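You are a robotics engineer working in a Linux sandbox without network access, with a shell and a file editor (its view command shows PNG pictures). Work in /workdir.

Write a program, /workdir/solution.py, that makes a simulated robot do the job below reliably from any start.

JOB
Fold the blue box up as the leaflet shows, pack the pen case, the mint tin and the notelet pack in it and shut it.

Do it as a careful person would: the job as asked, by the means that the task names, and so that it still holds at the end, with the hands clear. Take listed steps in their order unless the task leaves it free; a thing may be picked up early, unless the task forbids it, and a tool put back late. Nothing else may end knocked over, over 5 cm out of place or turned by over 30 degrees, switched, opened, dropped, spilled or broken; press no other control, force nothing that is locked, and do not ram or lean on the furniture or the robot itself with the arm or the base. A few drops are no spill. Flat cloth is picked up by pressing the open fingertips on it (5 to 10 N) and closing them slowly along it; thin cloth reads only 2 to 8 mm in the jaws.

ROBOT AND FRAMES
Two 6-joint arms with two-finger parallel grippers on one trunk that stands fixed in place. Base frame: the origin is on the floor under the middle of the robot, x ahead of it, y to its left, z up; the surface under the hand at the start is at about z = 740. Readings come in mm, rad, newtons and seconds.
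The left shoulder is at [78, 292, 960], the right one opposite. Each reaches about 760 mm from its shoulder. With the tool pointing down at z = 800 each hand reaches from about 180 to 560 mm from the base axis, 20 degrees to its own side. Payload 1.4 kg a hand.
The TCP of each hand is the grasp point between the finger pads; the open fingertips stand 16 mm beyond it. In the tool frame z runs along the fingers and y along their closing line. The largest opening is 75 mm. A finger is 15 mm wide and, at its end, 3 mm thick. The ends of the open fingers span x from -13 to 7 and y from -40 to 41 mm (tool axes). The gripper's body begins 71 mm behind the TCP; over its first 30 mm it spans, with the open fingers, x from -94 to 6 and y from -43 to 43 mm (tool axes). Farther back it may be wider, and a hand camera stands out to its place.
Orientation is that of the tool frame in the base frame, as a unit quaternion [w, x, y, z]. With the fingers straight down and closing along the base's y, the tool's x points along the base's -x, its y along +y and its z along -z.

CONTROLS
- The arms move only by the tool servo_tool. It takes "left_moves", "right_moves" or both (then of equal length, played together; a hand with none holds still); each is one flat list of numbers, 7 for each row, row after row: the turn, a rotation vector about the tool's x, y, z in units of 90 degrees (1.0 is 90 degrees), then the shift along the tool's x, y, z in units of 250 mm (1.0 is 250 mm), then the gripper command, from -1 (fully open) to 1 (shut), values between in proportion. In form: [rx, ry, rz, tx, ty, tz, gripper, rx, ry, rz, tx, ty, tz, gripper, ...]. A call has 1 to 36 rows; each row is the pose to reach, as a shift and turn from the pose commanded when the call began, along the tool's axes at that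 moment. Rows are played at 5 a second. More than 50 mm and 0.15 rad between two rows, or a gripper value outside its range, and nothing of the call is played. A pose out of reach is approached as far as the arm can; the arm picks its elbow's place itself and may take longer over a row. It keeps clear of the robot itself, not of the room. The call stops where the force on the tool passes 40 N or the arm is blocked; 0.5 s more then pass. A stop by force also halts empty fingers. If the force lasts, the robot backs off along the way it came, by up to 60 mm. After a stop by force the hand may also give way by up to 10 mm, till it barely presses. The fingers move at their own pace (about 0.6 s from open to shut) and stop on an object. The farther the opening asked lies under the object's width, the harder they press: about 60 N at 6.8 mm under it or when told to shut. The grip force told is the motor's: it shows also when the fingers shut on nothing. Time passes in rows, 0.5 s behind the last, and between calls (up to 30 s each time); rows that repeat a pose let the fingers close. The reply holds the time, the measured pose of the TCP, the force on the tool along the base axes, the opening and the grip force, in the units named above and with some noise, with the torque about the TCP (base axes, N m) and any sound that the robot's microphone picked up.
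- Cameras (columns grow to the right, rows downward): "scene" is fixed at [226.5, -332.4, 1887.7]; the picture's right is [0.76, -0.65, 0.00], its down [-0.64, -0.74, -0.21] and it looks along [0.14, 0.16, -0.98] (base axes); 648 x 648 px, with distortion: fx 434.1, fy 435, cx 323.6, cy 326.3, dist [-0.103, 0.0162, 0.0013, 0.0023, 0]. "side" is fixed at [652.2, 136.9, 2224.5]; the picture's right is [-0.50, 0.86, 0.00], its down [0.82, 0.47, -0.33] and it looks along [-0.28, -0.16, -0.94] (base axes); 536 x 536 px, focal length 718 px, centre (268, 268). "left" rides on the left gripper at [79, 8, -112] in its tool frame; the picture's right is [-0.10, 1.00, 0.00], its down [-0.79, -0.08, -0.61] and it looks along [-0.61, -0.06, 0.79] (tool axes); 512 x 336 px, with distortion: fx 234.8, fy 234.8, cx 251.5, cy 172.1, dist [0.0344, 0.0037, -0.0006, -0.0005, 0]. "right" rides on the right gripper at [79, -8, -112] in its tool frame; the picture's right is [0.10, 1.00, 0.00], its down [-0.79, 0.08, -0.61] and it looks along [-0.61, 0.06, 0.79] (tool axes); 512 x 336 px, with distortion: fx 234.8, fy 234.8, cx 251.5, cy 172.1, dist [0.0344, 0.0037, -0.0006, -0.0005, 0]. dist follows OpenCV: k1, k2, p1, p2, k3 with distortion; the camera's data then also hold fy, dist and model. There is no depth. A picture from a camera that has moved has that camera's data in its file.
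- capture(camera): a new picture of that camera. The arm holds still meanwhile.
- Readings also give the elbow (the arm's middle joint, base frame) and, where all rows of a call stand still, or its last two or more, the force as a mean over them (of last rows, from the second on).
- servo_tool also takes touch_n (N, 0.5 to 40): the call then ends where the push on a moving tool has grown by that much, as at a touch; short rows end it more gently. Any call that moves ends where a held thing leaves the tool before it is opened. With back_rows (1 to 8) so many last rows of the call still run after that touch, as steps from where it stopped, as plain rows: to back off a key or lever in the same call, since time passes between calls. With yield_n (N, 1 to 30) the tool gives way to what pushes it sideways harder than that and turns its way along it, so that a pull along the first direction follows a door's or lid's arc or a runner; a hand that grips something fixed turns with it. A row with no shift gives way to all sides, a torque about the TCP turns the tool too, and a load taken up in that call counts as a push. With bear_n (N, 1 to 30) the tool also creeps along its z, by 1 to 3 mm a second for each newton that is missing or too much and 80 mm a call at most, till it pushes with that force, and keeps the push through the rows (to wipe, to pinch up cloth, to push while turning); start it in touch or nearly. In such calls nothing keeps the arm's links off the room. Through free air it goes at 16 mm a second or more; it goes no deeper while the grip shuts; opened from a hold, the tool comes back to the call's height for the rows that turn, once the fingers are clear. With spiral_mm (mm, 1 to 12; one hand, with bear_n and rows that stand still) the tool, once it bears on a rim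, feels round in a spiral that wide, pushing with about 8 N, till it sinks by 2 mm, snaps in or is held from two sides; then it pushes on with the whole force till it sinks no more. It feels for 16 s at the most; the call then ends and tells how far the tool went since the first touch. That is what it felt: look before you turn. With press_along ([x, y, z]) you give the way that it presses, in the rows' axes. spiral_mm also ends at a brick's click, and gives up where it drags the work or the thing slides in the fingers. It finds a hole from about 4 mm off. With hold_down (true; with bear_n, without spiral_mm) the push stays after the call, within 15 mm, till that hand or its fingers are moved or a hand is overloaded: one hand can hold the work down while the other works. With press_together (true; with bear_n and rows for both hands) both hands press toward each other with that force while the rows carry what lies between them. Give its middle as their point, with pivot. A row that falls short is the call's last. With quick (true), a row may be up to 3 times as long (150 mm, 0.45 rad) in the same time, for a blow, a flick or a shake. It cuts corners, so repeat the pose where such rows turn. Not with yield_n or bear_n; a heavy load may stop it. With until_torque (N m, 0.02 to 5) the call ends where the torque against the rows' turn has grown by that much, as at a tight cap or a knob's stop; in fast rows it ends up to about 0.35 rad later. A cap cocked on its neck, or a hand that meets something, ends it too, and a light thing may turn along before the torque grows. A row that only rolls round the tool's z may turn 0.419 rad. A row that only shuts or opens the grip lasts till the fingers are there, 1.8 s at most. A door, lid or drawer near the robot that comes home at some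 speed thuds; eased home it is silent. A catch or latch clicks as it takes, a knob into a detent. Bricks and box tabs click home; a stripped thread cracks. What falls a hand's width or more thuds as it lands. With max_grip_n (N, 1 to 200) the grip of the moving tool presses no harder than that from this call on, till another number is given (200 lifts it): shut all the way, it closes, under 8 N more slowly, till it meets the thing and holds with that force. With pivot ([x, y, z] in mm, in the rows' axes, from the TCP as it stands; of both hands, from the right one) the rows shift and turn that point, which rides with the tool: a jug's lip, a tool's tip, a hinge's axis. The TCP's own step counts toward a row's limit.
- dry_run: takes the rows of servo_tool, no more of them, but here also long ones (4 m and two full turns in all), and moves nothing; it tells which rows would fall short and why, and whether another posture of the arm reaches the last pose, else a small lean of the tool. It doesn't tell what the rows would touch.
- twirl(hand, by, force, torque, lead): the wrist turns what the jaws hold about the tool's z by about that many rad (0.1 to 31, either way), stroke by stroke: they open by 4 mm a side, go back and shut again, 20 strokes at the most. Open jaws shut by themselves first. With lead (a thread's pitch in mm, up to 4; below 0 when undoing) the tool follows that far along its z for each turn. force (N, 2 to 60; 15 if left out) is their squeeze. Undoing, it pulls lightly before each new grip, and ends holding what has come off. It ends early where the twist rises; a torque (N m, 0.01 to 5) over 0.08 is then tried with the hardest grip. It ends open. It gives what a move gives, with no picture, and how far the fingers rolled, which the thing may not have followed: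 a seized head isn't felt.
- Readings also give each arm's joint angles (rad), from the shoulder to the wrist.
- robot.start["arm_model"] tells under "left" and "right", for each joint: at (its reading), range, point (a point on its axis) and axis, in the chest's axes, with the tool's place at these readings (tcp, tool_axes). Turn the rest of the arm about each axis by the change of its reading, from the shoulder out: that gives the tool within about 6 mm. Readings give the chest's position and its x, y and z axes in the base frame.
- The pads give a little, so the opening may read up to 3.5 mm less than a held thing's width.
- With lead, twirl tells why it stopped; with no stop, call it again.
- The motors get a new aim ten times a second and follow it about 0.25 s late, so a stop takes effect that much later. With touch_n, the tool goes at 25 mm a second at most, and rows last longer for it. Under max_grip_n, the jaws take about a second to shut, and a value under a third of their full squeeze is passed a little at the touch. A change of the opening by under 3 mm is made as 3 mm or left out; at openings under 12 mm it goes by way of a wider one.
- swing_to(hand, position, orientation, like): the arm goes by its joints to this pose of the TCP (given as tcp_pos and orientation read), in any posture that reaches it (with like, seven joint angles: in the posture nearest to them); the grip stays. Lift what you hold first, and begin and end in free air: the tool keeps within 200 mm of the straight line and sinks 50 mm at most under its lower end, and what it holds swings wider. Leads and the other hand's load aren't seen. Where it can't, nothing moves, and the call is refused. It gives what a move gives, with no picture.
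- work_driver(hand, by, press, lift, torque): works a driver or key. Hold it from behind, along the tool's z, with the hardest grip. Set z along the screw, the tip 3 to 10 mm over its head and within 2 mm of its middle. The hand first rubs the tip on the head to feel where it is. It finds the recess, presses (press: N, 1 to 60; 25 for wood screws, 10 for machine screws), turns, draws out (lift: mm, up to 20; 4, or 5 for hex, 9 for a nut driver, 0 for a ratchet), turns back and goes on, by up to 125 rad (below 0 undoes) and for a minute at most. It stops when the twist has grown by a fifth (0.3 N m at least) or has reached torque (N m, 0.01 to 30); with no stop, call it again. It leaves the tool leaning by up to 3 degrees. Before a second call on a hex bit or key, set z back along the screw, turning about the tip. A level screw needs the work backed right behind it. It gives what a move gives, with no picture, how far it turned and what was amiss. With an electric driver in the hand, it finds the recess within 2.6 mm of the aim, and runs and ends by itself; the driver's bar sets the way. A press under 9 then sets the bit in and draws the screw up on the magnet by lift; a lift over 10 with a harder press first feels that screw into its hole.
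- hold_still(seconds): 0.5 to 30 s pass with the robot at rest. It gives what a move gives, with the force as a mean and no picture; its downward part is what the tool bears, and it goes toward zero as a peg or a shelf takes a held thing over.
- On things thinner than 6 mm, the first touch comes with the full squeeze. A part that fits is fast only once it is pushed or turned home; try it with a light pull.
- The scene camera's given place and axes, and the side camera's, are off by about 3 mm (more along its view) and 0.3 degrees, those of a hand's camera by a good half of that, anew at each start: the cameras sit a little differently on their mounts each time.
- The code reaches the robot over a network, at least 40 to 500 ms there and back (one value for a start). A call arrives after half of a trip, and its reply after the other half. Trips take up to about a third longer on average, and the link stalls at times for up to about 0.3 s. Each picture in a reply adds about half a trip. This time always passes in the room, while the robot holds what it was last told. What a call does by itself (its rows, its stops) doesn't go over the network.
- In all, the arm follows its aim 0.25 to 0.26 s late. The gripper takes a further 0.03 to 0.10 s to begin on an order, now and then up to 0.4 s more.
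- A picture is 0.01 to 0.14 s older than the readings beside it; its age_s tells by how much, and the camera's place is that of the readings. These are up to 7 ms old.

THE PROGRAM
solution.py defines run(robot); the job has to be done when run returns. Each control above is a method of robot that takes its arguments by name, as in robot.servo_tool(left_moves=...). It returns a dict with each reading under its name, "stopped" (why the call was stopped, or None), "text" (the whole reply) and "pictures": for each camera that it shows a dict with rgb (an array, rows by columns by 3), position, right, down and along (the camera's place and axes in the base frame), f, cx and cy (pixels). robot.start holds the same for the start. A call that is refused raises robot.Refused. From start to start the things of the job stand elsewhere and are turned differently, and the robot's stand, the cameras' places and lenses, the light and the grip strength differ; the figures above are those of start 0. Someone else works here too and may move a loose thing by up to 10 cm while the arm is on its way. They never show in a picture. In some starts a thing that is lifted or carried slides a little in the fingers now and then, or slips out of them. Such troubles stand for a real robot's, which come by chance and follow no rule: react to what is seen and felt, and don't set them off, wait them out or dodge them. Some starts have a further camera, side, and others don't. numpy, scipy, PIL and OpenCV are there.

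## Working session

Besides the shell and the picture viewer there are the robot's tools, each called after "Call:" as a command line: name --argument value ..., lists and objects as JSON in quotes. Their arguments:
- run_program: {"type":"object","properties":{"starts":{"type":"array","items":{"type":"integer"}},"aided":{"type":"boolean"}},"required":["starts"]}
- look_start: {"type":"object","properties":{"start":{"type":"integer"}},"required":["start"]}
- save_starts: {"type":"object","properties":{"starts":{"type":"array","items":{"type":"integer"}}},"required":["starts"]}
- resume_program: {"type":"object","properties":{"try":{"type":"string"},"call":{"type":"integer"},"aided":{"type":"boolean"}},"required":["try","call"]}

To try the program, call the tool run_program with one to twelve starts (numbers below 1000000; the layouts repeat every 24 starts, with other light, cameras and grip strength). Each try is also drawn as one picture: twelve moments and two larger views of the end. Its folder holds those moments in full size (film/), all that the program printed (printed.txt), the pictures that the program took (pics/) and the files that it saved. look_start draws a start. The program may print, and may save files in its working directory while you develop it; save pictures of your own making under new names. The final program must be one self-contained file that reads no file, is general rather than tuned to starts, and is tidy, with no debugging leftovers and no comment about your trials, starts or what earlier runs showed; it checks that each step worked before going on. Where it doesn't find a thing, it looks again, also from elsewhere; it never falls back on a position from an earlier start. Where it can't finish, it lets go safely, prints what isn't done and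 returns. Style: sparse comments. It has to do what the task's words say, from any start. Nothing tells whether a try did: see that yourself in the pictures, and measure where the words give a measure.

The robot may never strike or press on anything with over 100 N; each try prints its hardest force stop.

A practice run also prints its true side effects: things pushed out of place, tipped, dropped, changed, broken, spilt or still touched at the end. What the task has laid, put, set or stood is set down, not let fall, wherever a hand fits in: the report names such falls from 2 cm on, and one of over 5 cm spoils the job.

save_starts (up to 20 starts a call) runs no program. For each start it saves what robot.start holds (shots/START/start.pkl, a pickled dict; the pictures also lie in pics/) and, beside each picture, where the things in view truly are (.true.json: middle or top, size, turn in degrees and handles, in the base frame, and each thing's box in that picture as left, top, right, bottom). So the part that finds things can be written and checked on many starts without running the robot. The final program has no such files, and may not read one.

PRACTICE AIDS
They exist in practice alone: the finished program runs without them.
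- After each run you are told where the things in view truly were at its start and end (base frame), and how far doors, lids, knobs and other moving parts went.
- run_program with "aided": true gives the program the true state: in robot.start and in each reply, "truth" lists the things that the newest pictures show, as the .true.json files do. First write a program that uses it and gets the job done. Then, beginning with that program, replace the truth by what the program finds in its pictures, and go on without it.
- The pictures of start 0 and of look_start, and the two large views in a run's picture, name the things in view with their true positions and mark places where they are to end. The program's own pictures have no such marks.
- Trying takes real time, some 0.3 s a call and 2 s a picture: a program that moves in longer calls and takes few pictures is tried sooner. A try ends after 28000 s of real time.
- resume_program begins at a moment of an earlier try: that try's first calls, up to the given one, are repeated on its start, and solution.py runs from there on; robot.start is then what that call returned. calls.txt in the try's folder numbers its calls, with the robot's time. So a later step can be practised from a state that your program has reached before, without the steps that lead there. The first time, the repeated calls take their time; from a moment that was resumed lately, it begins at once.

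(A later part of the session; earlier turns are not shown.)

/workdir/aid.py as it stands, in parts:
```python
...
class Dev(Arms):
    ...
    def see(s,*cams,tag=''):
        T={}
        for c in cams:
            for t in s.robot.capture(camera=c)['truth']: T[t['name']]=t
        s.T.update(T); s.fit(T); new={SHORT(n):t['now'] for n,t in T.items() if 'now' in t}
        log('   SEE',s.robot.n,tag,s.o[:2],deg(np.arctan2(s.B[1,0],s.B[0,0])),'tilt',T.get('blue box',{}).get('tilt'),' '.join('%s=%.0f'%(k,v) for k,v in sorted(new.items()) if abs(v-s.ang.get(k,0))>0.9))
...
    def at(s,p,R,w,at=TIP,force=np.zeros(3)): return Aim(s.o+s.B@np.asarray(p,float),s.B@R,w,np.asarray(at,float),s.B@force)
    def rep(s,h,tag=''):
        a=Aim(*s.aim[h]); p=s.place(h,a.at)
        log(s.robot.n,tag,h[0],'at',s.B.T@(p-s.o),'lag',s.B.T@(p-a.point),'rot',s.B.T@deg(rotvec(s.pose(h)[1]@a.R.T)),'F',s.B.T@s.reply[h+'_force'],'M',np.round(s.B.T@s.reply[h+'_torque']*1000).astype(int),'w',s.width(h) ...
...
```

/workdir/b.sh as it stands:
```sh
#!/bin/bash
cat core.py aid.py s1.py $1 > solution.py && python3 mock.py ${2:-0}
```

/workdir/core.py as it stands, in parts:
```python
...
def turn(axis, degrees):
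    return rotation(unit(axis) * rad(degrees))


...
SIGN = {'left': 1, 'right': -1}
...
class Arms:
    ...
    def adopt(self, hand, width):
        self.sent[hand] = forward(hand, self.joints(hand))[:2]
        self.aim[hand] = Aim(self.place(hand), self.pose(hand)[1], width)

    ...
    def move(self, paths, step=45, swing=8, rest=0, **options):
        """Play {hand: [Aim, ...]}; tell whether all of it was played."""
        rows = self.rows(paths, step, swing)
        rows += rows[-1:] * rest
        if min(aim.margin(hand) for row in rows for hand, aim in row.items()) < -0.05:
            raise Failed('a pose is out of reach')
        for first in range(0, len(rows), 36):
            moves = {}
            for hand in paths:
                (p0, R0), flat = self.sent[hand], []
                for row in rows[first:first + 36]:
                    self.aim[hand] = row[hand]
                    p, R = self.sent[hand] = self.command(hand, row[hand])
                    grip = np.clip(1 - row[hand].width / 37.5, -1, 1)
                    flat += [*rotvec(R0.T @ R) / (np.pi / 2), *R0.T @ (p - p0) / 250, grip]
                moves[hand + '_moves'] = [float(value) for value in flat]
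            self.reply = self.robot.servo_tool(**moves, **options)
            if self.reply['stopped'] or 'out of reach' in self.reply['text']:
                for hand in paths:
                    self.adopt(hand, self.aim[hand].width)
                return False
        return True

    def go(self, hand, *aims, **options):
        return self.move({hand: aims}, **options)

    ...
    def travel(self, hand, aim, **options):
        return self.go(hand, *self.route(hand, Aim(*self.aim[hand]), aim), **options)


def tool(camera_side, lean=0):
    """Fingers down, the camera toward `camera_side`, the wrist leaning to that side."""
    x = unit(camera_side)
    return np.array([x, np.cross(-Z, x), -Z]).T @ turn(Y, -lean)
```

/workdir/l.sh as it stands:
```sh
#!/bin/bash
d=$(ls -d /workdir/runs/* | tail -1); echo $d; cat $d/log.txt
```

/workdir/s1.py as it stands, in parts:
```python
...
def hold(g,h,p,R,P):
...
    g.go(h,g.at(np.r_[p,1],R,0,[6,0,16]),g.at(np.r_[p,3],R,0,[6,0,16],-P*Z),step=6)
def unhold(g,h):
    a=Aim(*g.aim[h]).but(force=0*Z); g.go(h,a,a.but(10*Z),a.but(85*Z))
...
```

```bash
cd /workdir && ./l.sh
```

```text
/workdir/runs/026_start0
309  l at [  0.5 -91.4  42.9] lag [ 0.5  1.7 -0.1] rot [ 0.5 -0.5 -0.6] F [-1.3 -5.6 -2.5] M [ 39  11 -40] w 0.0 0.0
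   SEE 310  [363.4  20.8] 164.4 tilt 0 FW=91 LFE=92 RFE=92
311 (42, 55, 46) l at [  -0.8 -114.6   20. ] lag [ -0.8 -21.6 -22. ] rot [-6.2 -0.3  1.5] F [ -0.3 -11.   -2.6] M [-267  -12  -30] w 45.1 0.0
   SEE 312  [364.2  18. ] 163.7 tilt 3 BW=3 LFE=104 RFE=110 RS=86
  !! 313 ['stopped in row 3 (right hand): the force on the tool passed its limit at 40 N (the readings are from after the stop); the commanded pose is now the me']
313 (42, 35, 46) l at [ -6.5 -99.5  47.8] lag [0. 0. 0.] rot [0. 0. 0.] F [ 1.5 -0.1  3.1] M [-33  42  50] w 46.1 0.4
   SEE 314  [365.   14.4] 162.8 tilt 0 BW=0 FW=62 IW=78 LBE=85 LFE=88 LS=84 RFE=88 RS=85 WT=16
315 (41, 18, 42) l at [  2.6 -87.3  36.7] lag [ 2.6  5.7 -4.3] rot [ 2.5 -0.8  0.1] F [ 0.3 -6.7  0.8] M [-60  23 -20] w 43.5 1.9
   SEE 316  [365.   13.6] 162.8 tilt 0 FW=91 IW=79 LFE=95 RFE=96
317 (38, 0, 38) l at [  3.  -87.3  38.3] lag [3.  5.7 0.3] rot [ 3.3 -0.9  0.2] F [ 4.2 -8.3  7.7] M [106 -72 -60] w 38.4 2.3
   SEE 318  [365.   13.4] 162.8 tilt 0 IW=92 LFE=98 RFE=100
319 (26, 0, 33) l at [  2.8 -87.9  25.2] lag [ 2.8  5.1 -0.8] rot [ 2.2 -0.6  0.2] F [ 2.7 -5.6  8.4] M [-228   -8   10] w 32.6 3.6
   SEE 320  [365.   13.4] 162.8 tilt 0 IW=112 LFE=91 RFE=92 RS=86
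  !! 321 ['stopped in row 2 (left hand): the held thing left the tool; the commanded pose is now the measured one']
321 (16, 0, 28) l at [ -3.9 -77.1  25. ] lag [0. 0. 0.] rot [0. 0. 0.] F [-1.3 -0.3  0.6] M [ 55 -77 -30] w 27.5 3.8
   SEE 322  [365.   13.4] 162.8 tilt 0 FW=90 IW=118 LFE=90 LS=86 RFE=90
323 (16, 0, 20) l at [ -2.7 -65.   20.7] lag [-2.7 28.   4.7] rot [ 6.   0.2 -0.9] F [ 5.4 -4.6 12.2] M [-165   -9   60] w 19.8 8.8
   SEE 324  [360.  -10.4] 160.9 tilt 0 IW=124 LS=86 WT=29
325 shut l at [  2.3 -87.2  20.6] lag [2.3 5.8 4.6] rot [ 1.5 -0.2  0.1] F [ 3.3 -1.3  9.6] M [-31 -32 140] w 14.4 18.1
   SEE 327  [360.  -10.6] 160.9 tilt 0 RS=87 WT=44
328 shut l at [  3.  -91.   18.6] lag [3.  2.  2.6] rot [ 0.1 -0.4 -0. ] F [ 2.7 -0.   8. ] M [-350 -121  -20] w 8.0 59.6
   SEE 329  [360.  -11.2] 160.9 tilt 0 IW=123 LS=88 WT=56
   SEE 333  [361.6  -4.8] 161.2 tilt 0 FW=52 IW=72 LFE=88 LS=86 RFE=88 WT=26
   SEE 335  [361.6  -4.8] 161.2 tilt 0 
```

```bash
cd /workdir
python3 - <<'EOF'
s=open('core.py').read()
s=s.replace('''                for hand in paths:
                    self.adopt(hand, self.aim[hand].width)''','''                for hand in SIGN if self.reply['stopped'] else paths:
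                    self.adopt(hand, self.aim[hand].width)''')
open('core.py','w').write(s)
EOF
cat > e17.py <<'EOF'
def run(robot):
    g=Dev(robot,n0=335); h='left'; R0=tool(X,33); sy=np.sign(R0[1,1])
    hold(g,'right',[0,65],tool(Y,35),22); g.see(h)
    def B(v,z,t,w,F=np.zeros(3),cmd=None): return g.at([25,v,z],turn(X,t)@R0,w if cmd is None else cmd,[6,-sy*w/2,16],F)
    g.travel(h,B(-150,110,25,75)); g.go(h,B(-135,28,25,75),B(-112,36,25,75,3*Y),B(-93,38,30,75,5*Y),step=12); g.see('right')
    g.go(h,*[B(-93,z,t,w,5*Y-f*Z) for z,t,w,f in((38,36,60,0),(38,34,42,0),(38,15,39,2),(38,0,38,3),(26,0,38,6),(18,0,38,6))],step=6); g.rep(h); g.see('right')
    g.go(h,B(-93,18,0,10,-3*Z,0),rest=2,max_grip_n=22); g.rep(h,'shut'); g.rep('right'); g.see('right',h)
    unhold(g,'right')
    P=lambda z,F=0:g.at([-45,-86,z],tool(Y-0.6*X,33),0,[6,0,16],-F*Z)
    g.travel('right',P(85)); g.go('right',P(62)); g.rep('right'); g.see('right')
    for f in(8,16,24):
        g.go('right',P(53,f),step=5); g.rep('right',f); g.see('right')
    g.go(h,B(-93,18,0,10,-3*Z,0),rest=2,max_grip_n=200); g.rep(h,'shut'); g.see('right')
    g.go('right',P(53),P(90)); g.go(h,B(-93,18,0,10),B(-103,18,0,30),rest=2); g.go(h,B(-103,100,0,30)); g.see('right',h)
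EOF
./b.sh e17.py
```

```text
mock ok 17
```

Call:
resume_program --try "026_start0" --call 335 --aided true

```text
start 0: the program ran to its end; ended at 788 s after 29 calls; force stops 1, the hardest at 40 N; side effects: welcome front is still touched; welcome inner is still touched; picture: runs/027_start0/film.png
truly, at the start (base frame, mm): blue box middle [401.0, -12.0, 741.0], turned 161.0 degrees; pen case middle [265.0, -463.0, 750.0], turned 86.0 degrees; blue box inside top [400.0, -13.0, 743.0], turned 161.0 degrees; mint tin middle [258.0, 321.0, 750.0], turned -10.0 degrees; notelet pack middle [460.0, 296.0, 749.0], turned -165.0 degrees; blue box right front ear middle [324.0, 138.0, 741.0], turned to -0.0 degrees (shut 90.0, open 0.0); blue box wall top middle [447.0, 124.0, 741.0], turned to -0.0 degrees (shut 90.0, open 0.0); blue box inner wall middle [455.0, 149.0, 741.0], turned to 0.0 degrees (shut 90.0, open 0.0); blue box front wall middle [438.0, 98.0, 741.0], turned to -0.0 degrees (shut 90.0, open 0.0); blue box right side middle [287.0, 27.0, 741.0], turned to 0.0 degrees (shut 90.0, open 0.0); blue box right back ear middle [250.0, -83.0, 741.0], turned to 0.0 degrees (shut 90.0, open 0.0); blue box back wall middle [364.0, -122.0, 741.0], turned to -0.0 degrees (shut 90.0, open 0.0); blue box right lid wing middle [223.0, -194.0, 741.0], turned to 0.0 degrees (shut 90.0, open 0.0); blue box left front ear middle [553.0, 61.0, 741.0], turned to -0.0 degrees (shut 90.0, open 0.0); blue box lid middle [329.0, -226.0, 741.0], turned to 0.0 degrees (shut 90.0, open 0.0); blue box left side middle [515.0, -50.0, 741.0], turned to 0.0 degrees (shut 90.0, open 0.0)
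truly, at the end (base frame, mm): blue box middle [345.0, 19.0, 783.0], turned 162.0 degrees; pen case middle [265.0, -463.0, 750.0], turned 86.0 degrees; blue box inside top [344.0, 17.0, 785.0], turned 162.0 degrees; mint tin middle [258.0, 321.0, 750.0], turned -10.0 degrees; notelet pack middle [460.0, 296.0, 749.0], turned -165.0 degrees; blue box left front ear middle [439.0, 77.0, 814.0], turned to 89.4 degrees (shut 90.0, open 0.0); blue box right front ear middle [309.0, 119.0, 827.0], turned to 89.4 degrees (shut 90.0, open 0.0); blue box inner wall middle [370.0, 84.0, 827.0], turned to 102.3 degrees (shut 90.0, open 0.0); blue box front wall middle [375.0, 102.0, 820.0], turned to 87.3 degrees (shut 90.0, open 0.0); blue box wall top middle [376.0, 97.0, 846.0], turned to 44.2 degrees (shut 90.0, open 0.0); blue box left side middle [439.0, -15.0, 798.0], turned to 87.8 degrees (shut 90.0, open 0.0); blue box right side middle [254.0, 44.0, 817.0], turned to 87.8 degrees (shut 90.0, open 0.0); blue box left back ear middle [385.0, -92.0, 789.0], turned to 84.9 degrees (shut 90.0, open 0.0); blue box right back ear middle [251.0, -49.0, 802.0], turned to 85.7 degrees (shut 90.0, open 0.0); blue box back wall middle [309.0, -90.0, 768.0], turned to 1.7 degrees (shut 90.0, open 0.0); blue box left lid wing middle [378.0, -231.0, 748.0], turned to 1.0 degrees (shut 90.0, open 0.0)
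truly, parts that move: blue box right front ear turns from 90 (shut) to 0 (open) degrees: -0 at the start, -0 to 110.4 on the way, 89.4 at the end; blue box wall top turns from 90 (shut) to 0 (open) degrees: -0 at the start, -0 to 59.5 on the way, 44.2 at the end; blue box inner wall turns from 90 (shut) to 0 (open) degrees: 0 at the start, 0 to 124.7 on the way, 102.3 at the end; blue box front wall turns from 90 (shut) to 0 (open) degrees: -0 at the start, -0 to 91.3 on the way, 87.3 at the end; blue box right side turns from 90 (shut) to 0 (open) degrees: 0 at the start, 0 to 87.9 on the way, 87.8 at the end; blue box right back ear turns from 90 (shut) to 0 (open) degrees: 0 at the start, 0 to 85.8 on the way, 85.7 at the end; blue box back wall turns from 90 (shut) to 0 (open) degrees: -0 at the start, -1.5 to 3.4 on the way, 1.7 at the end; blue box right lid wing turns from 90 (shut) to 0 (open) degrees: 0 at the start, 0 to 0 on the way, 0 at the end
```

```bash
cd /workdir && ./l.sh
```

```text
/workdir/runs/027_start0
   SEE 339  [361.6  -4.8] 161.2 tilt 0 FW=52 IW=72 LBE=85 LFE=88 LS=86 RBE=86 RFE=88 RS=87 WT=26
   SEE 342  [361.6  -5. ] 161.3 tilt 0 FW=90 LFE=91 RFE=91
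343  l at [ 31.2 -87.6  18. ] lag [6.2 5.4 0. ] rot [ 1.4 -1.3 -0.2] F [-0.4 -3.7  5. ] M [-205  -17   30] w 37.1 2.5
   SEE 344  [361.4  -5.8] 161.2 tilt 0 IW=102 RFE=90 WT=36
  !! 345 ['stopped in row 3 (left hand): the held thing left the tool; the commanded pose is now the measured one']
345 shut l at [ 25.  -81.6  19.6] lag [0. 0. 0.] rot [0. 0. 0.] F [0. 0. 1.] M [ 38 -19  20] w 17.0 4.2
345  r at [ 1.9 61.1  5.1] lag [0. 0. 0.] rot [0. 0. 0.] F [-0.8 -0.9  0.8] M [-105   28   40] w 0.0 0.1
   SEE 347  [360.4  -7.6] 161.1 tilt 0 IW=124 LFE=90 LS=87 WT=47
350  r at [-47.  -81.7  58. ] lag [-2.   4.3 -4. ] rot [ 1.5 -0.  -0.7] F [-0.8 -0.8  2.2] M [155 -52 -50] w 0.0 0.0
   SEE 351  [360.   -8.4] 160.9 tilt 1 BW=-2 IW=121 LLW=1 WT=58
352 8 r at [-47.4 -68.4  33.3] lag [ -2.4  17.6 -19.7] rot [ 4.1 -0.4 -1.6] F [1.9 6.3 3.8] M [-235 -420  -70] w 0.0 0.0
   SEE 353  [359.4  -8.4] 161.1 tilt 1 
354 16 r at [-49.  -61.3  25.5] lag [ -4.   24.7 -27.5] rot [ 5.4 -1.1 -2.8] F [-4.6 -2.3 10.6] M [-109 -978 -100] w 0.0 0.1
   SEE 355  [359.  -8.] 161.1 tilt 1 
356 24 r at [-45.9 -52.9  17.7] lag [ -0.9  33.1 -35.3] rot [ 7.2 -2.8 -4. ] F [-6.4 -2.5 16.3] M [ -195 -1282  -210] w 0.0 0.0
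   SEE 357  [358.2  -7.6] 160.9 tilt 0 IW=120 RS=88 WT=59
358 shut l at [ 30.1 -93.4  14.8] lag [ 5.1 -0.4 -3.2] rot [ 0.  -1.1 -0.1] F [0.7 1.4 3.5] M [-373  -23  150] w 8.6 27.2
   SEE 359  [358.   -7.6] 160.9 tilt 0 BW=-0
  !! 360 ['right hand out of reach, approached as far as the arm can: row 4 (row 4: the arm would meet the other arm; short by 3.0 mm and 0.0 rad)']
   SEE 364  [344.8  19. ] 161.9 tilt 10 BW=2 FW=87 IW=102 L=2 WT=44
```

```bash
cd /workdir && ls && cat core.py
```

```text
aid.py
b.sh
cal.pkl
cal.py
cal2.py
core.py
dev.py
e1.py
e10.py
e11.py
e12.py
e13.py
e14.py
e15.py
e16.py
e17.py
e2.py
e3.py
e4.py
e5.py
e6.py
e7.py
e8.py
e9.py
fing.py
fitcol.py
flat.py
geo.py
kid.py
kin0.py
l.sh
l0.py
lib0.py
mock.py
mos.py
ov.py
pics
rig1.py
runs
s1.py
shots
solution.py
stack.npy
stack.py
start0
tab.py
v
from collections import namedtuple

import cv2
import numpy as np
from scipy.ndimage import map_coordinates
from scipy.optimize import least_squares
from scipy.spatial import cKDTree

rad, deg, norm = np.radians, np.degrees, np.linalg.norm
X, Y, Z = np.eye(3)


class Failed(Exception):
    pass


def unit(v):
    return np.asarray(v, float) / norm(v)


def rotation(vector):
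    return cv2.Rodrigues(np.asarray(vector, float))[0]


def turn(axis, degrees):
    return rotation(unit(axis) * rad(degrees))


def rotvec(R):
    v = np.array([R[2, 1] - R[1, 2], R[0, 2] - R[2, 0], R[1, 0] - R[0, 1]]) / 2
    if np.trace(R) < -0.9:
        return cv2.Rodrigues(np.ascontiguousarray(R))[0].ravel()
    return v * np.arctan2(norm(v), (np.trace(R) - 1) / 2) / max(norm(v), 1e-12)


# ---------------------------------------------------------------- arms

SIGN = {'left': 1, 'right': -1}
OTHER = {'left': 'right', 'right': 'left'}
LOW = np.array([-2.583, -1.536, 0.49, -1.536, 0.035, -2.059])
HIGH = np.array([3.019, 2.059, 3.054, 1.536, 3.107, 2.059])
UPPER, FORE, BEND, WRIST = 264.0, 252.24, 0.24017, 74.0
TOOL = np.array([44.0, 0, 166.3])
TIP = np.array([0, 0, 16.0])
STIFFNESS = np.array([80, 80, 80, 12, 10, 10]) * 1000.0


def forward(hand, q):
    """TCP, tool axes, and a point and the axis of each joint."""
    s = SIGN[hand]
    heading = rotation(-s * q[0] * Z)
    across = heading[:, 1]
    base = np.array([60, 300.0 * s, 960])
    shoulder = base + 20 * heading[:, 0]
    elbow = shoulder + UPPER * heading @ rotation(q[1] * Y) @ Z
    wrist = elbow + FORE * heading @ rotation((q[1] + q[2] - BEND) * Y) @ Z
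    link = heading @ rotation((q[1] + q[2] + q[3]) * Y)
    centre = wrist + WRIST * link[:, 2]
    R = link @ rotation(-s * (q[4] - np.pi / 2) * X) @ rotation(-s * q[5] * Z)
    points = np.array([base, shoulder, elbow, wrist, centre, centre])
    axes = np.array([-s * Z, across, across, across, -s * link[:, 0], -s * R[:, 2]])
    return centre + R @ TOOL, R, points, axes


def inverse(hand, p, R):
    s = SIGN[hand]
    w = p - R @ TOOL - [60, 300.0 * s, 960]
    heading = np.arctan2(w[1], w[0])
    M = rotation(-heading * Z) @ R
    pitch = np.arctan2(M[0, 2], M[2, 2]) % (2 * np.pi)
    N = rotation(-pitch * Y) @ M
    r, z = np.hypot(w[0], w[1]) - 20 - WRIST * np.sin(pitch), w[2] - WRIST * np.cos(pitch)
    elbow = np.arccos(np.clip((r * r + z * z - UPPER ** 2 - FORE ** 2) / (2 * UPPER * FORE), -1, 1))
    lift = np.arctan2(r, z) - np.arctan2(FORE * np.sin(elbow), UPPER + FORE * np.cos(elbow))
    return np.array([-s * heading, lift, elbow + BEND, pitch - lift - elbow - BEND,
                     np.pi / 2 - s * np.arctan2(-N[1, 2], N[2, 2]), -s * np.arctan2(-N[0, 1], N[0, 0])])


class Aim(namedtuple('Aim', 'point R width at force', defaults=(TIP, np.zeros(3)))):
    """The tool's point `at` is to lie at `point` and push there with `force`."""

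    def joints(self, hand):
        return inverse(hand, self.point - self.R @ self.at, self.R)

    def margin(self, hand):
        q = self.joints(hand)
        return min((q - LOW).min(), (HIGH - q).min())

    def toward(self, other, t):
        mixed = [a + (np.asarray(b) - a) * t for a, b in zip(self, other)]
        return Aim(*mixed)._replace(R=self.R @ rotation(rotvec(self.R.T @ other.R) * t))

    def but(self, shift=0, **changes):
        return self._replace(point=self.point + shift, **changes)


class Arms:
    def __init__(self, robot):
        self.robot, self.reply = robot, robot.start
        self.offset = {hand: np.zeros(6) for hand in SIGN}
        self.sent, self.aim = {}, {}
        for hand in SIGN:
            self.adopt(hand, self.width(hand))

    def joints(self, hand):
        return np.delete(self.reply[hand + '_joint angles'], 2)

    def width(self, hand):
        return self.reply[hand + '_gripper_width']

    def pose(self, hand):
        return forward(hand, self.joints(hand) + self.offset[hand])[:2]

    def place(self, hand, at=TIP):
        p, R = self.pose(hand)
        return p + R @ at

    def adopt(self, hand, width):
        self.sent[hand] = forward(hand, self.joints(hand))[:2]
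        self.aim[hand] = Aim(self.place(hand), self.pose(hand)[1], width)

    def command(self, hand, aim):
        q = aim.joints(hand)
        points, axes = forward(hand, q)[2:]
        give = np.cross(axes, aim.point - points) @ aim.force / STIFFNESS
        return forward(hand, q + give - self.offset[hand])[:2]

    def rows(self, paths, step, swing):
        rows, now = [], {hand: self.aim[hand] for hand in paths}
        for k in range(max(map(len, paths.values()))):
            goal = {hand: path[min(k, len(path) - 1)] for hand, path in paths.items()}
            count = 1
            for hand, b in goal.items():
                a = now[hand]
                poses = [self.command(hand, a.toward(b, t)) for t in np.linspace(0, 1, 5)]
                for (p0, R0), (p1, R1) in zip(poses, poses[1:]):
                    count = max(count, norm(p1 - p0) * 4 / 45, norm(rotvec(R0.T @ R1)) * 4 / 0.135)
                count = max(count, norm(b.point - a.point - a.R @ (b.at - a.at)) / step,
                            deg(norm(rotvec(a.R.T @ b.R))) / swing)
            count = int(np.ceil(count))
            rows += [{hand: now[hand].toward(goal[hand], i / count) for hand in paths} for i in range(1, count + 1)]
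            now = goal
        return rows

    def move(self, paths, step=45, swing=8, rest=0, **options):
        """Play {hand: [Aim, ...]}; tell whether all of it was played."""
        rows = self.rows(paths, step, swing)
        rows += rows[-1:] * rest
        if min(aim.margin(hand) for row in rows for hand, aim in row.items()) < -0.05:
            raise Failed('a pose is out of reach')
        for first in range(0, len(rows), 36):
            moves = {}
            for hand in paths:
                (p0, R0), flat = self.sent[hand], []
                for row in rows[first:first + 36]:
                    self.aim[hand] = row[hand]
                    p, R = self.sent[hand] = self.command(hand, row[hand])
                    grip = np.clip(1 - row[hand].width / 37.5, -1, 1)
                    flat += [*rotvec(R0.T @ R) / (np.pi / 2), *R0.T @ (p - p0) / 250, grip]
                moves[hand + '_moves'] = [float(value) for value in flat]
            self.reply = self.robot.servo_tool(**moves, **options)
            if self.reply['stopped'] or 'out of reach' in self.reply['text']:
                for hand in SIGN if self.reply['stopped'] else paths:
                    self.adopt(hand, self.aim[hand].width)
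                return False
        return True

    def go(self, hand, *aims, **options):
        return self.move({hand: aims}, **options)

    def wanted(self, hand):
        """The push that would bring the soft arm to where it is aimed."""
        aim = Aim(*self.aim[hand])
        points, axes = forward(hand, aim.joints(hand))[2:]
        levers = np.cross(axes, aim.point - points)
        softness = levers.T @ (levers / STIFFNESS[:, None])
        return aim.force + np.linalg.solve(softness, aim.point - self.place(hand, aim.at))

    def route(self, hand, a, b):
        """A straight way for the fingertips, the wrist turning as its joints allow."""
        qa, qb = a.joints(hand), b.joints(hand)
        count = int(np.abs(qb - qa).max() / 0.5) + 1
        return [a.toward(b, t)._replace(R=forward(hand, qa + (qb - qa) * t)[1]) for t in np.arange(1, count) / count] + [b]

    def travel(self, hand, aim, **options):
        return self.go(hand, *self.route(hand, Aim(*self.aim[hand]), aim), **options)


def tool(camera_side, lean=0):
    """Fingers down, the camera toward `camera_side`, the wrist leaning to that side."""
    x = unit(camera_side)
    return np.array([x, np.cross(-Z, x), -Z]).T @ turn(Y, -lean)
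```

```bash
cd /workdir && cat aid.py && cat s1.py && cat b.sh l.sh && cat e13.py e14.py e15.py e16.py e17.py
```

```text
import pickle, builtins, os, glob
np.set_printoptions(precision=1,suppress=True,linewidth=200)
OFFS={0:{'left':rad([-0.5,0.71,-0.53,0.61,-0.22,0.14]),'right':rad([0.12,-0.21,0.88,-1.27,0.1,0.73])},
9:{'left':rad([0.11,0.35,-0.15,0.54,1.48,1.72]),'right':rad([0.03,1.61,-2.16,2.61,0.68,-2.75])}}
def log(*a):
    with open('log.txt','a') as f: builtins.print(*[round(float(x),1) if isinstance(x,(float,np.floating)) else x for x in a],file=f)
BASEPIV={'back wall':(0,91.6),'front wall':(0,-91.6),'left side':(-96.5,0),'right side':(96.5,0)}
SHORT=lambda n:''.join(w[0] for w in n.split()[2:]).upper()
STATES={}
class Spy:
    """wraps robot: numbers calls, logs notable text"""
    def __init__(s,robot,n=0): s.r=robot; s.n=n; s.start=robot.start; s.Refused=robot.Refused
    def __getattr__(s,k):
        def f(**kw):
            r=getattr(s.r,k)(**kw); s.n+=1
            if k=='servo_tool':
                x=[l for l in r['text'].split('\n') if l and not l.startswith(('time','left_','right_','chest')) and 'joints allow' not in l and 'stops so far' not in l]
                if x: log('  !!',s.n,[l[:150] for l in x])
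            return r
        return f
class Dev(Arms):
    def __init__(s,robot,start=0,resume=None,n0=0):
        if resume:
            s.__dict__.update(pickle.loads(pickle.load(open('/workdir/runs/%s/states.pkl'%resume[0],'rb'))[resume[1]])); s.robot=Spy(robot,resume[1])
            if 'p' in vars(robot): robot.p=dict(s.sent)
        else:
            r=Spy(robot,n0)
            if 'left_force' not in r.start: r.start=r.hold_still(seconds=0.5)
            Arms.__init__(s,r); s.offset=OFFS[start]; s.T={t['name']:t for t in robot.start['truth']}; s.fit(s.T); s.ang={}
    def mark(s,tag=''):
        d={k:v for k,v in s.__dict__.items() if k!='robot'}; d['reply']={k:v for k,v in s.reply.items() if k!='pictures'}; d['aim']={h:tuple(a) for h,a in s.aim.items()}
        STATES[s.robot.n]=pickle.dumps(d); pickle.dump(STATES,open('states.pkl','wb'))
    def move(s,*a,**k):
        s.aim={h:Aim(*v) for h,v in s.aim.items()}; return Arms.move(s,*a,**k)
    def fit(s,T):
        if 'blue box' not in T or ('p' in vars(s.robot.r) and hasattr(s,'o')): return
        A=[(0,0)];B=[T['blue box']['centre'][:2]]
        for n,p in BASEPIV.items():
            if 'blue box '+n in T: A.append(p);B.append(T['blue box '+n]['pivot'][:2])
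        A=np.array(A);B=np.array(B);a=A-A.mean(0);b=B-B.mean(0); y=rad(T['blue box']['yaw'])
        th=np.arctan2((a[:,0]*b[:,1]-a[:,1]*b[:,0]).sum()+3300*np.sin(y),(a*b).sum()+3300*np.cos(y)); s.B=rotation(th*Z)
        s.o=np.r_[B.mean(0)-s.B[:2,:2]@A.mean(0),740]
    def see(s,*cams,tag=''):
        T={}
        for c in cams:
            for t in s.robot.capture(camera=c)['truth']: T[t['name']]=t
        s.T.update(T); s.fit(T); new={SHORT(n):t['now'] for n,t in T.items() if 'now' in t}
        log('   SEE',s.robot.n,tag,s.o[:2],deg(np.arctan2(s.B[1,0],s.B[0,0])),'tilt',T.get('blue box',{}).get('tilt'),' '.join('%s=%.0f'%(k,v) for k,v in sorted(new.items()) if abs(v-s.ang.get(k,0))>0.9))
        s.ang.update({k:v for k,v in new.items() if abs(v-s.ang.get(k,0))>0.9}); s.mark()
    def at(s,p,R,w,at=TIP,force=np.zeros(3)): return Aim(s.o+s.B@np.asarray(p,float),s.B@R,w,np.asarray(at,float),s.B@force)
    def rep(s,h,tag=''):
        a=Aim(*s.aim[h]); p=s.place(h,a.at)
        log(s.robot.n,tag,h[0],'at',s.B.T@(p-s.o),'lag',s.B.T@(p-a.point),'rot',s.B.T@deg(rotvec(s.pose(h)[1]@a.R.T)),'F',s.B.T@s.reply[h+'_force'],'M',np.round(s.B.T@s.reply[h+'_torque']*1000).astype(int),'w',s.width(h),s.reply[h+'_gripper_force'])
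    def park(s,h): s.travel(h,Aim(np.array([270,400.*SIGN[h],960]),tool(-X),70))
FINGER = np.array([(x, s * y, z) for z in range(16, -56, -2) for s in (-1, 1)
                   for y in [np.interp(-z, [-16, -3, 12, 22, 35, 55], [3, 5.5, 9, 14, 20, 30])]
                   for x in (6.3, np.interp(-z, [-16, -6, 7, 17, 36, 50], [-5, -13, -24, -35, -60, -90]))])
def raise_flap(g,h,hinge,out,L,cam,lean,phi=32,grip=11,P=28,d=19):
    axis=np.cross(out,Z); R0=tool(cam,lean); sy=np.sign(R0[:,1]@out)
    def A(f,w,dz=0,F=0,cmd=None):
        return g.at(hinge-out*d+Z*(1.5+dz),turn(axis,f)@R0,w if cmd is None else cmd,[6,-sy*w/2,16],-F*Z)
    w0=min(L+d+8,75)
    g.travel(h,A(-2,w0,70))
    for k in range(6):
        g.go(h,A(-2,w0,8),step=25,max_grip_n=grip)
        g.go(h,A(-2,w0,-1),A(-2,w0,0,P),step=6)
        g.go(h,A(-2,L+d,0,P,0),rest=2); g.rep(h,'shut'); w=g.width(h)
        g.go(h,A(phi,w-3,0,P*0.8,0),swing=4); g.reply=g.robot.hold_still(seconds=2); g.rep(h,'tilted'); g.see(h)
        if 1<g.width(h)<8: return True
        if g.width(h)>20: grip=25; d=6; P=20; w0=66
        a=g.aim[h]; a=a.but(force=0*Z); a=a._replace(point=g.place(h,a.at)*[1,1,0]+Z*746)
        g.go(h,a,a.but(width=min(75,max(50,g.width(h)+16))),rest=2); g.see(h)
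def crease(g,h,hinge,out,cam,lean,t,wait=8):
    axis=np.cross(out,Z); R0=tool(cam,lean)
    def C(t,w,r=14,F=0): return g.at(hinge+turn(axis,t)@out*r,turn(axis,t-90)@R0,w,[6,0,16],-F*Z)
    g.go(h,C(120,0,5),rest=10); g.go(h,C(85,0,5),C(85,30,6),C(85,30,6),C(85,30),C(85,0),rest=3,max_grip_n=200)
    g.go(h,C(t,0,F=4),swing=5); g.robot.hold_still(seconds=wait); g.rep(h,t); g.see(h)
    g.go(h,C(88,0),C(88,30),rest=2); g.go(h,C(88,30,80)); g.see(h)
def hold(g,h,p,R,P):
    g.travel(h,g.at(np.r_[p,80],R,0,[6,0,16])); g.go(h,g.at(np.r_[p,10],R,0,[6,0,16]),step=30)
    g.go(h,g.at(np.r_[p,1],R,0,[6,0,16]),g.at(np.r_[p,3],R,0,[6,0,16],-P*Z),step=6)
def unhold(g,h):
    a=Aim(*g.aim[h]).but(force=0*Z); g.go(h,a,a.but(10*Z),a.but(85*Z))
def ear(g,h,s,e,R,top,side=85,wait=8):
    body=(FINGER-TIP)@R.T; body=body[body[:,2]<16]
    def A(t,z=31,gap=0):
        c,n=np.cos(rad(t)),np.sin(rad(t)); d=np.array([-s*n,e*c,0]); N=np.array([s*c,e*n,0])
        return g.at(np.array([s*(96.5+40*np.cos(rad(side))),e*88.3,z])+d*33+N*(1.5+gap-(body@N).min()),R,0)
    g.go(h,A(-12,85,6)); g.go(h,A(-12,31,6),*[A(t) for t in np.linspace(0,top,10)],step=15)
    g.robot.hold_still(seconds=wait); g.rep(h,('ear',s,e)); g.see(h)
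    g.go(h,A(120),A(100),A(80),A(80,85),step=20); g.see(h)

def ear2(g,h,s,e,t0,top=149,wait=8):
    def A(t,w,z=24):
        c,n=np.cos(rad(t)),np.sin(rad(t)); d=np.array([-s*n,e*c,0])
        return g.at(np.array([s*97.5,e*88.3,z])+d*(36+6*flip),tool(d*flip,12),w,[6,0,16])
    m={}
    for flip in(1,-1): m[flip]=min(A(t,0).margin(h) for t in np.linspace(t0,top,12))
    flip=max(m,key=m.get); log('ear',s,e,np.array(list(m.values()))*57)
    g.travel(h,A(t0,30,85),max_grip_n=30); g.go(h,A(t0,30),A(t0,0),step=20,rest=2); g.rep(h,'ear pinch')
    g.go(h,*[A(t,0) for t in np.linspace(t0,top,8)])
    g.robot.hold_still(seconds=wait); g.rep(h,('ear',s,e)); g.see(h)
    b=0.66*top-13; g.go(h,*[A(t,0) for t in np.linspace(top,b,4)],A(b,24),rest=2); g.go(h,A(b,24,90)); g.see(h)
#!/bin/bash
cat core.py aid.py s1.py $1 > solution.py && python3 mock.py ${2:-0}
#!/bin/bash
d=$(ls -d /workdir/runs/* | tail -1); echo $d; cat $d/log.txt
def run(robot):
    g=Dev(robot,resume=('022_start0',289)); h='left'; R0=tool(X,15); sy=np.sign(R0[1,1]); P=[6,0,16]
    def C(t,w,r=22): return g.at([0,-91.6-55*np.cos(rad(t)),1.5+55*np.sin(rad(t))+r],R0,w,P)
    g.go(h,C(0,0,5),C(0,30,6),C(0,30,6),C(0,30),C(0,0),rest=2,max_grip_n=40); g.see(h)
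    hold(g,'right',[0,35],tool(Y,40),22); g.see(h)
    for ts in((10,20,30),(45,60),(75,92)):
        g.go(h,*[C(t,0) for t in ts],step=8); g.rep(h,ts[-1]); g.see(h)
    g.robot.hold_still(seconds=3)
    g.go(h,C(70,0),C(55,0),C(55,36),rest=2); g.go(h,C(55,36,75)); g.see(h,'right')
    def A(v,z,w,cmd=None): return g.at([0,v,z],R0,w if cmd is None else cmd,[6,sy*w/2,16])
    g.go(h,A(-165,120,45),A(-165,70,45))
    for v,z in((-100,74),(-75,74),(-60,70),(-56,52),(-58,35),(-62,20)):
        g.go(h,A(v,z,45),step=8); g.rep(h,(v,z)); g.see('right')
    for w in(30,20): g.go(h,A(-95+w,18,w),rest=1); g.rep(h,w); g.see('right')
    g.go(h,A(-83.2,18,10,0),rest=3,max_grip_n=30); g.rep(h,'shut'); g.see('right',h)
    g.go(h,A(-68,18,40),rest=2); g.go(h,A(-68,100,40)); g.see('right',h)
    unhold(g,'right'); g.see('side')
def run(robot):
    g=Dev(robot,resume=('023_start0',332)); h='left'; R0=tool(X,15); sy=np.sign(R0[1,1])
    hold(g,'right',[0,65],tool(Y,35),22); g.see(h)
    def B(v,z,t,w,F=np.zeros(3),cmd=None): return g.at([0,v,z],turn(X,t)@R0,w if cmd is None else cmd,[6,-sy*w/2,16],F)
    g.travel(h,B(-150,90,25,75)); g.go(h,B(-145,18,25,75))
    for v,z,t,f in((-125,28,25,2),(-110,36,25,4),(-93,38,28,6)):
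        g.go(h,B(v,z,t,75,f*Y),step=8); g.rep(h,(v,z)); g.see('right')
    for k in range(2):
        F=g.B.T@g.wanted(h); F[1]=min(F[1],11); g.go(h,B(-93,38,30,75,F)); g.rep(h,F); g.see('right')
    F=F*Y
    for z,t,w in((38,30,40),(38,15,39),(38,0,38),(26,0,35),(14,0,30),(14,0,22)):
        g.go(h,B(-93,z,t,w,F-3*Z*(t<20)),step=6); g.rep(h,(z,t,w)); g.see('right')
    g.go(h,B(-93,14,0,10,-3*Z,0),rest=2,max_grip_n=30); g.rep(h,'shut'); g.see('right',h)
    g.go(h,B(-108,14,0,40),rest=2); g.go(h,B(-108,100,0,40)); g.see('right',h)
    unhold(g,'right'); g.see('side')
def run(robot):
    g=Dev(robot,resume=('024_start0',363)); h='left'; R0=tool(X,15); sy=np.sign(R0[1,1])
    def B(v,z,t,w,F=np.zeros(3),cmd=None): return g.at([0,v,z],turn(X,t)@R0,w if cmd is None else cmd,[6,-sy*w/2,16],F)
    g.go(h,B(-91,20,0,12,-3*Z,0),rest=2,max_grip_n=200); g.rep(h,'shut'); g.see('right')
    for t,f in((0,15),(-6,15),(6,15),(-6,25),(0,25)):
        g.go(h,B(-91,20,t,12,-f*Z,0)); g.rep(h,(t,f)); g.see('right')
    g.go(h,B(-91,20,0,12,cmd=0),B(-106,20,0,40),rest=2); g.go(h,B(-106,100,0,40)); g.see('right',h)
def run(robot):
    g=Dev(robot,resume=('023_start0',306)); h='left'; R0=tool(X,15); sy=np.sign(R0[1,1])
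    def B(v,z,t,w,F=np.zeros(3),cmd=None): return g.at([0,v,z],turn(X,t)@R0,w if cmd is None else cmd,[6,-sy*w/2,16],F)
    g.travel(h,B(-165,100,20,0)); g.go(h,B(-160,50,50,0),B(-150,20,50,0))
    g.go(h,*[B(-91.6-43*np.cos(rad(t))-1.5*np.sin(rad(t)),43*np.sin(rad(t)),50,0,f*Y) for t,f in((30,0),(50,1),(70,3),(90,6))],step=8); g.rep(h); g.see('right')
    F=7*Y
    for z,t,w in((42,55,46),(42,35,46),(41,18,42),(38,0,38),(26,0,33),(16,0,28),(16,0,20)):
        g.go(h,B(-93,z,t,w,F-np.interp(t+z,[16,38,80],[10,6,0])*Z),step=6); g.rep(h,(z,t,w)); g.see('right')
    g.go(h,B(-93,16,0,10,-6*Z,0),rest=2,max_grip_n=25); g.rep(h,'shut'); g.see('right',h)
    g.go(h,B(-93,16,0,10,-6*Z,0),rest=2,max_grip_n=200); g.rep(h,'shut'); g.see('right')
    g.go(h,B(-93,16,0,10),B(-103,16,0,30),rest=2); g.go(h,B(-103,100,0,30)); g.see('right',h)
    unhold(g,'right'); g.see('side')
def run(robot):
    g=Dev(robot,n0=335); h='left'; R0=tool(X,33); sy=np.sign(R0[1,1])
    hold(g,'right',[0,65],tool(Y,35),22); g.see(h)
    def B(v,z,t,w,F=np.zeros(3),cmd=None): return g.at([25,v,z],turn(X,t)@R0,w if cmd is None else cmd,[6,-sy*w/2,16],F)
    g.travel(h,B(-150,110,25,75)); g.go(h,B(-135,28,25,75),B(-112,36,25,75,3*Y),B(-93,38,30,75,5*Y),step=12); g.see('right')
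    g.go(h,*[B(-93,z,t,w,5*Y-f*Z) for z,t,w,f in((38,36,60,0),(38,34,42,0),(38,15,39,2),(38,0,38,3),(26,0,38,6),(18,0,38,6))],step=6); g.rep(h); g.see('right')
    g.go(h,B(-93,18,0,10,-3*Z,0),rest=2,max_grip_n=22); g.rep(h,'shut'); g.rep('right'); g.see('right',h)
    unhold(g,'right')
    P=lambda z,F=0:g.at([-45,-86,z],tool(Y-0.6*X,33),0,[6,0,16],-F*Z)
    g.travel('right',P(85)); g.go('right',P(62)); g.rep('right'); g.see('right')
    for f in(8,16,24):
        g.go('right',P(53,f),step=5); g.rep('right',f); g.see('right')
    g.go(h,B(-93,18,0,10,-3*Z,0),rest=2,max_grip_n=200); g.rep(h,'shut'); g.see('right')
    g.go('right',P(53),P(90)); g.go(h,B(-93,18,0,10),B(-103,18,0,30),rest=2); g.go(h,B(-103,100,0,30)); g.see('right',h)
```

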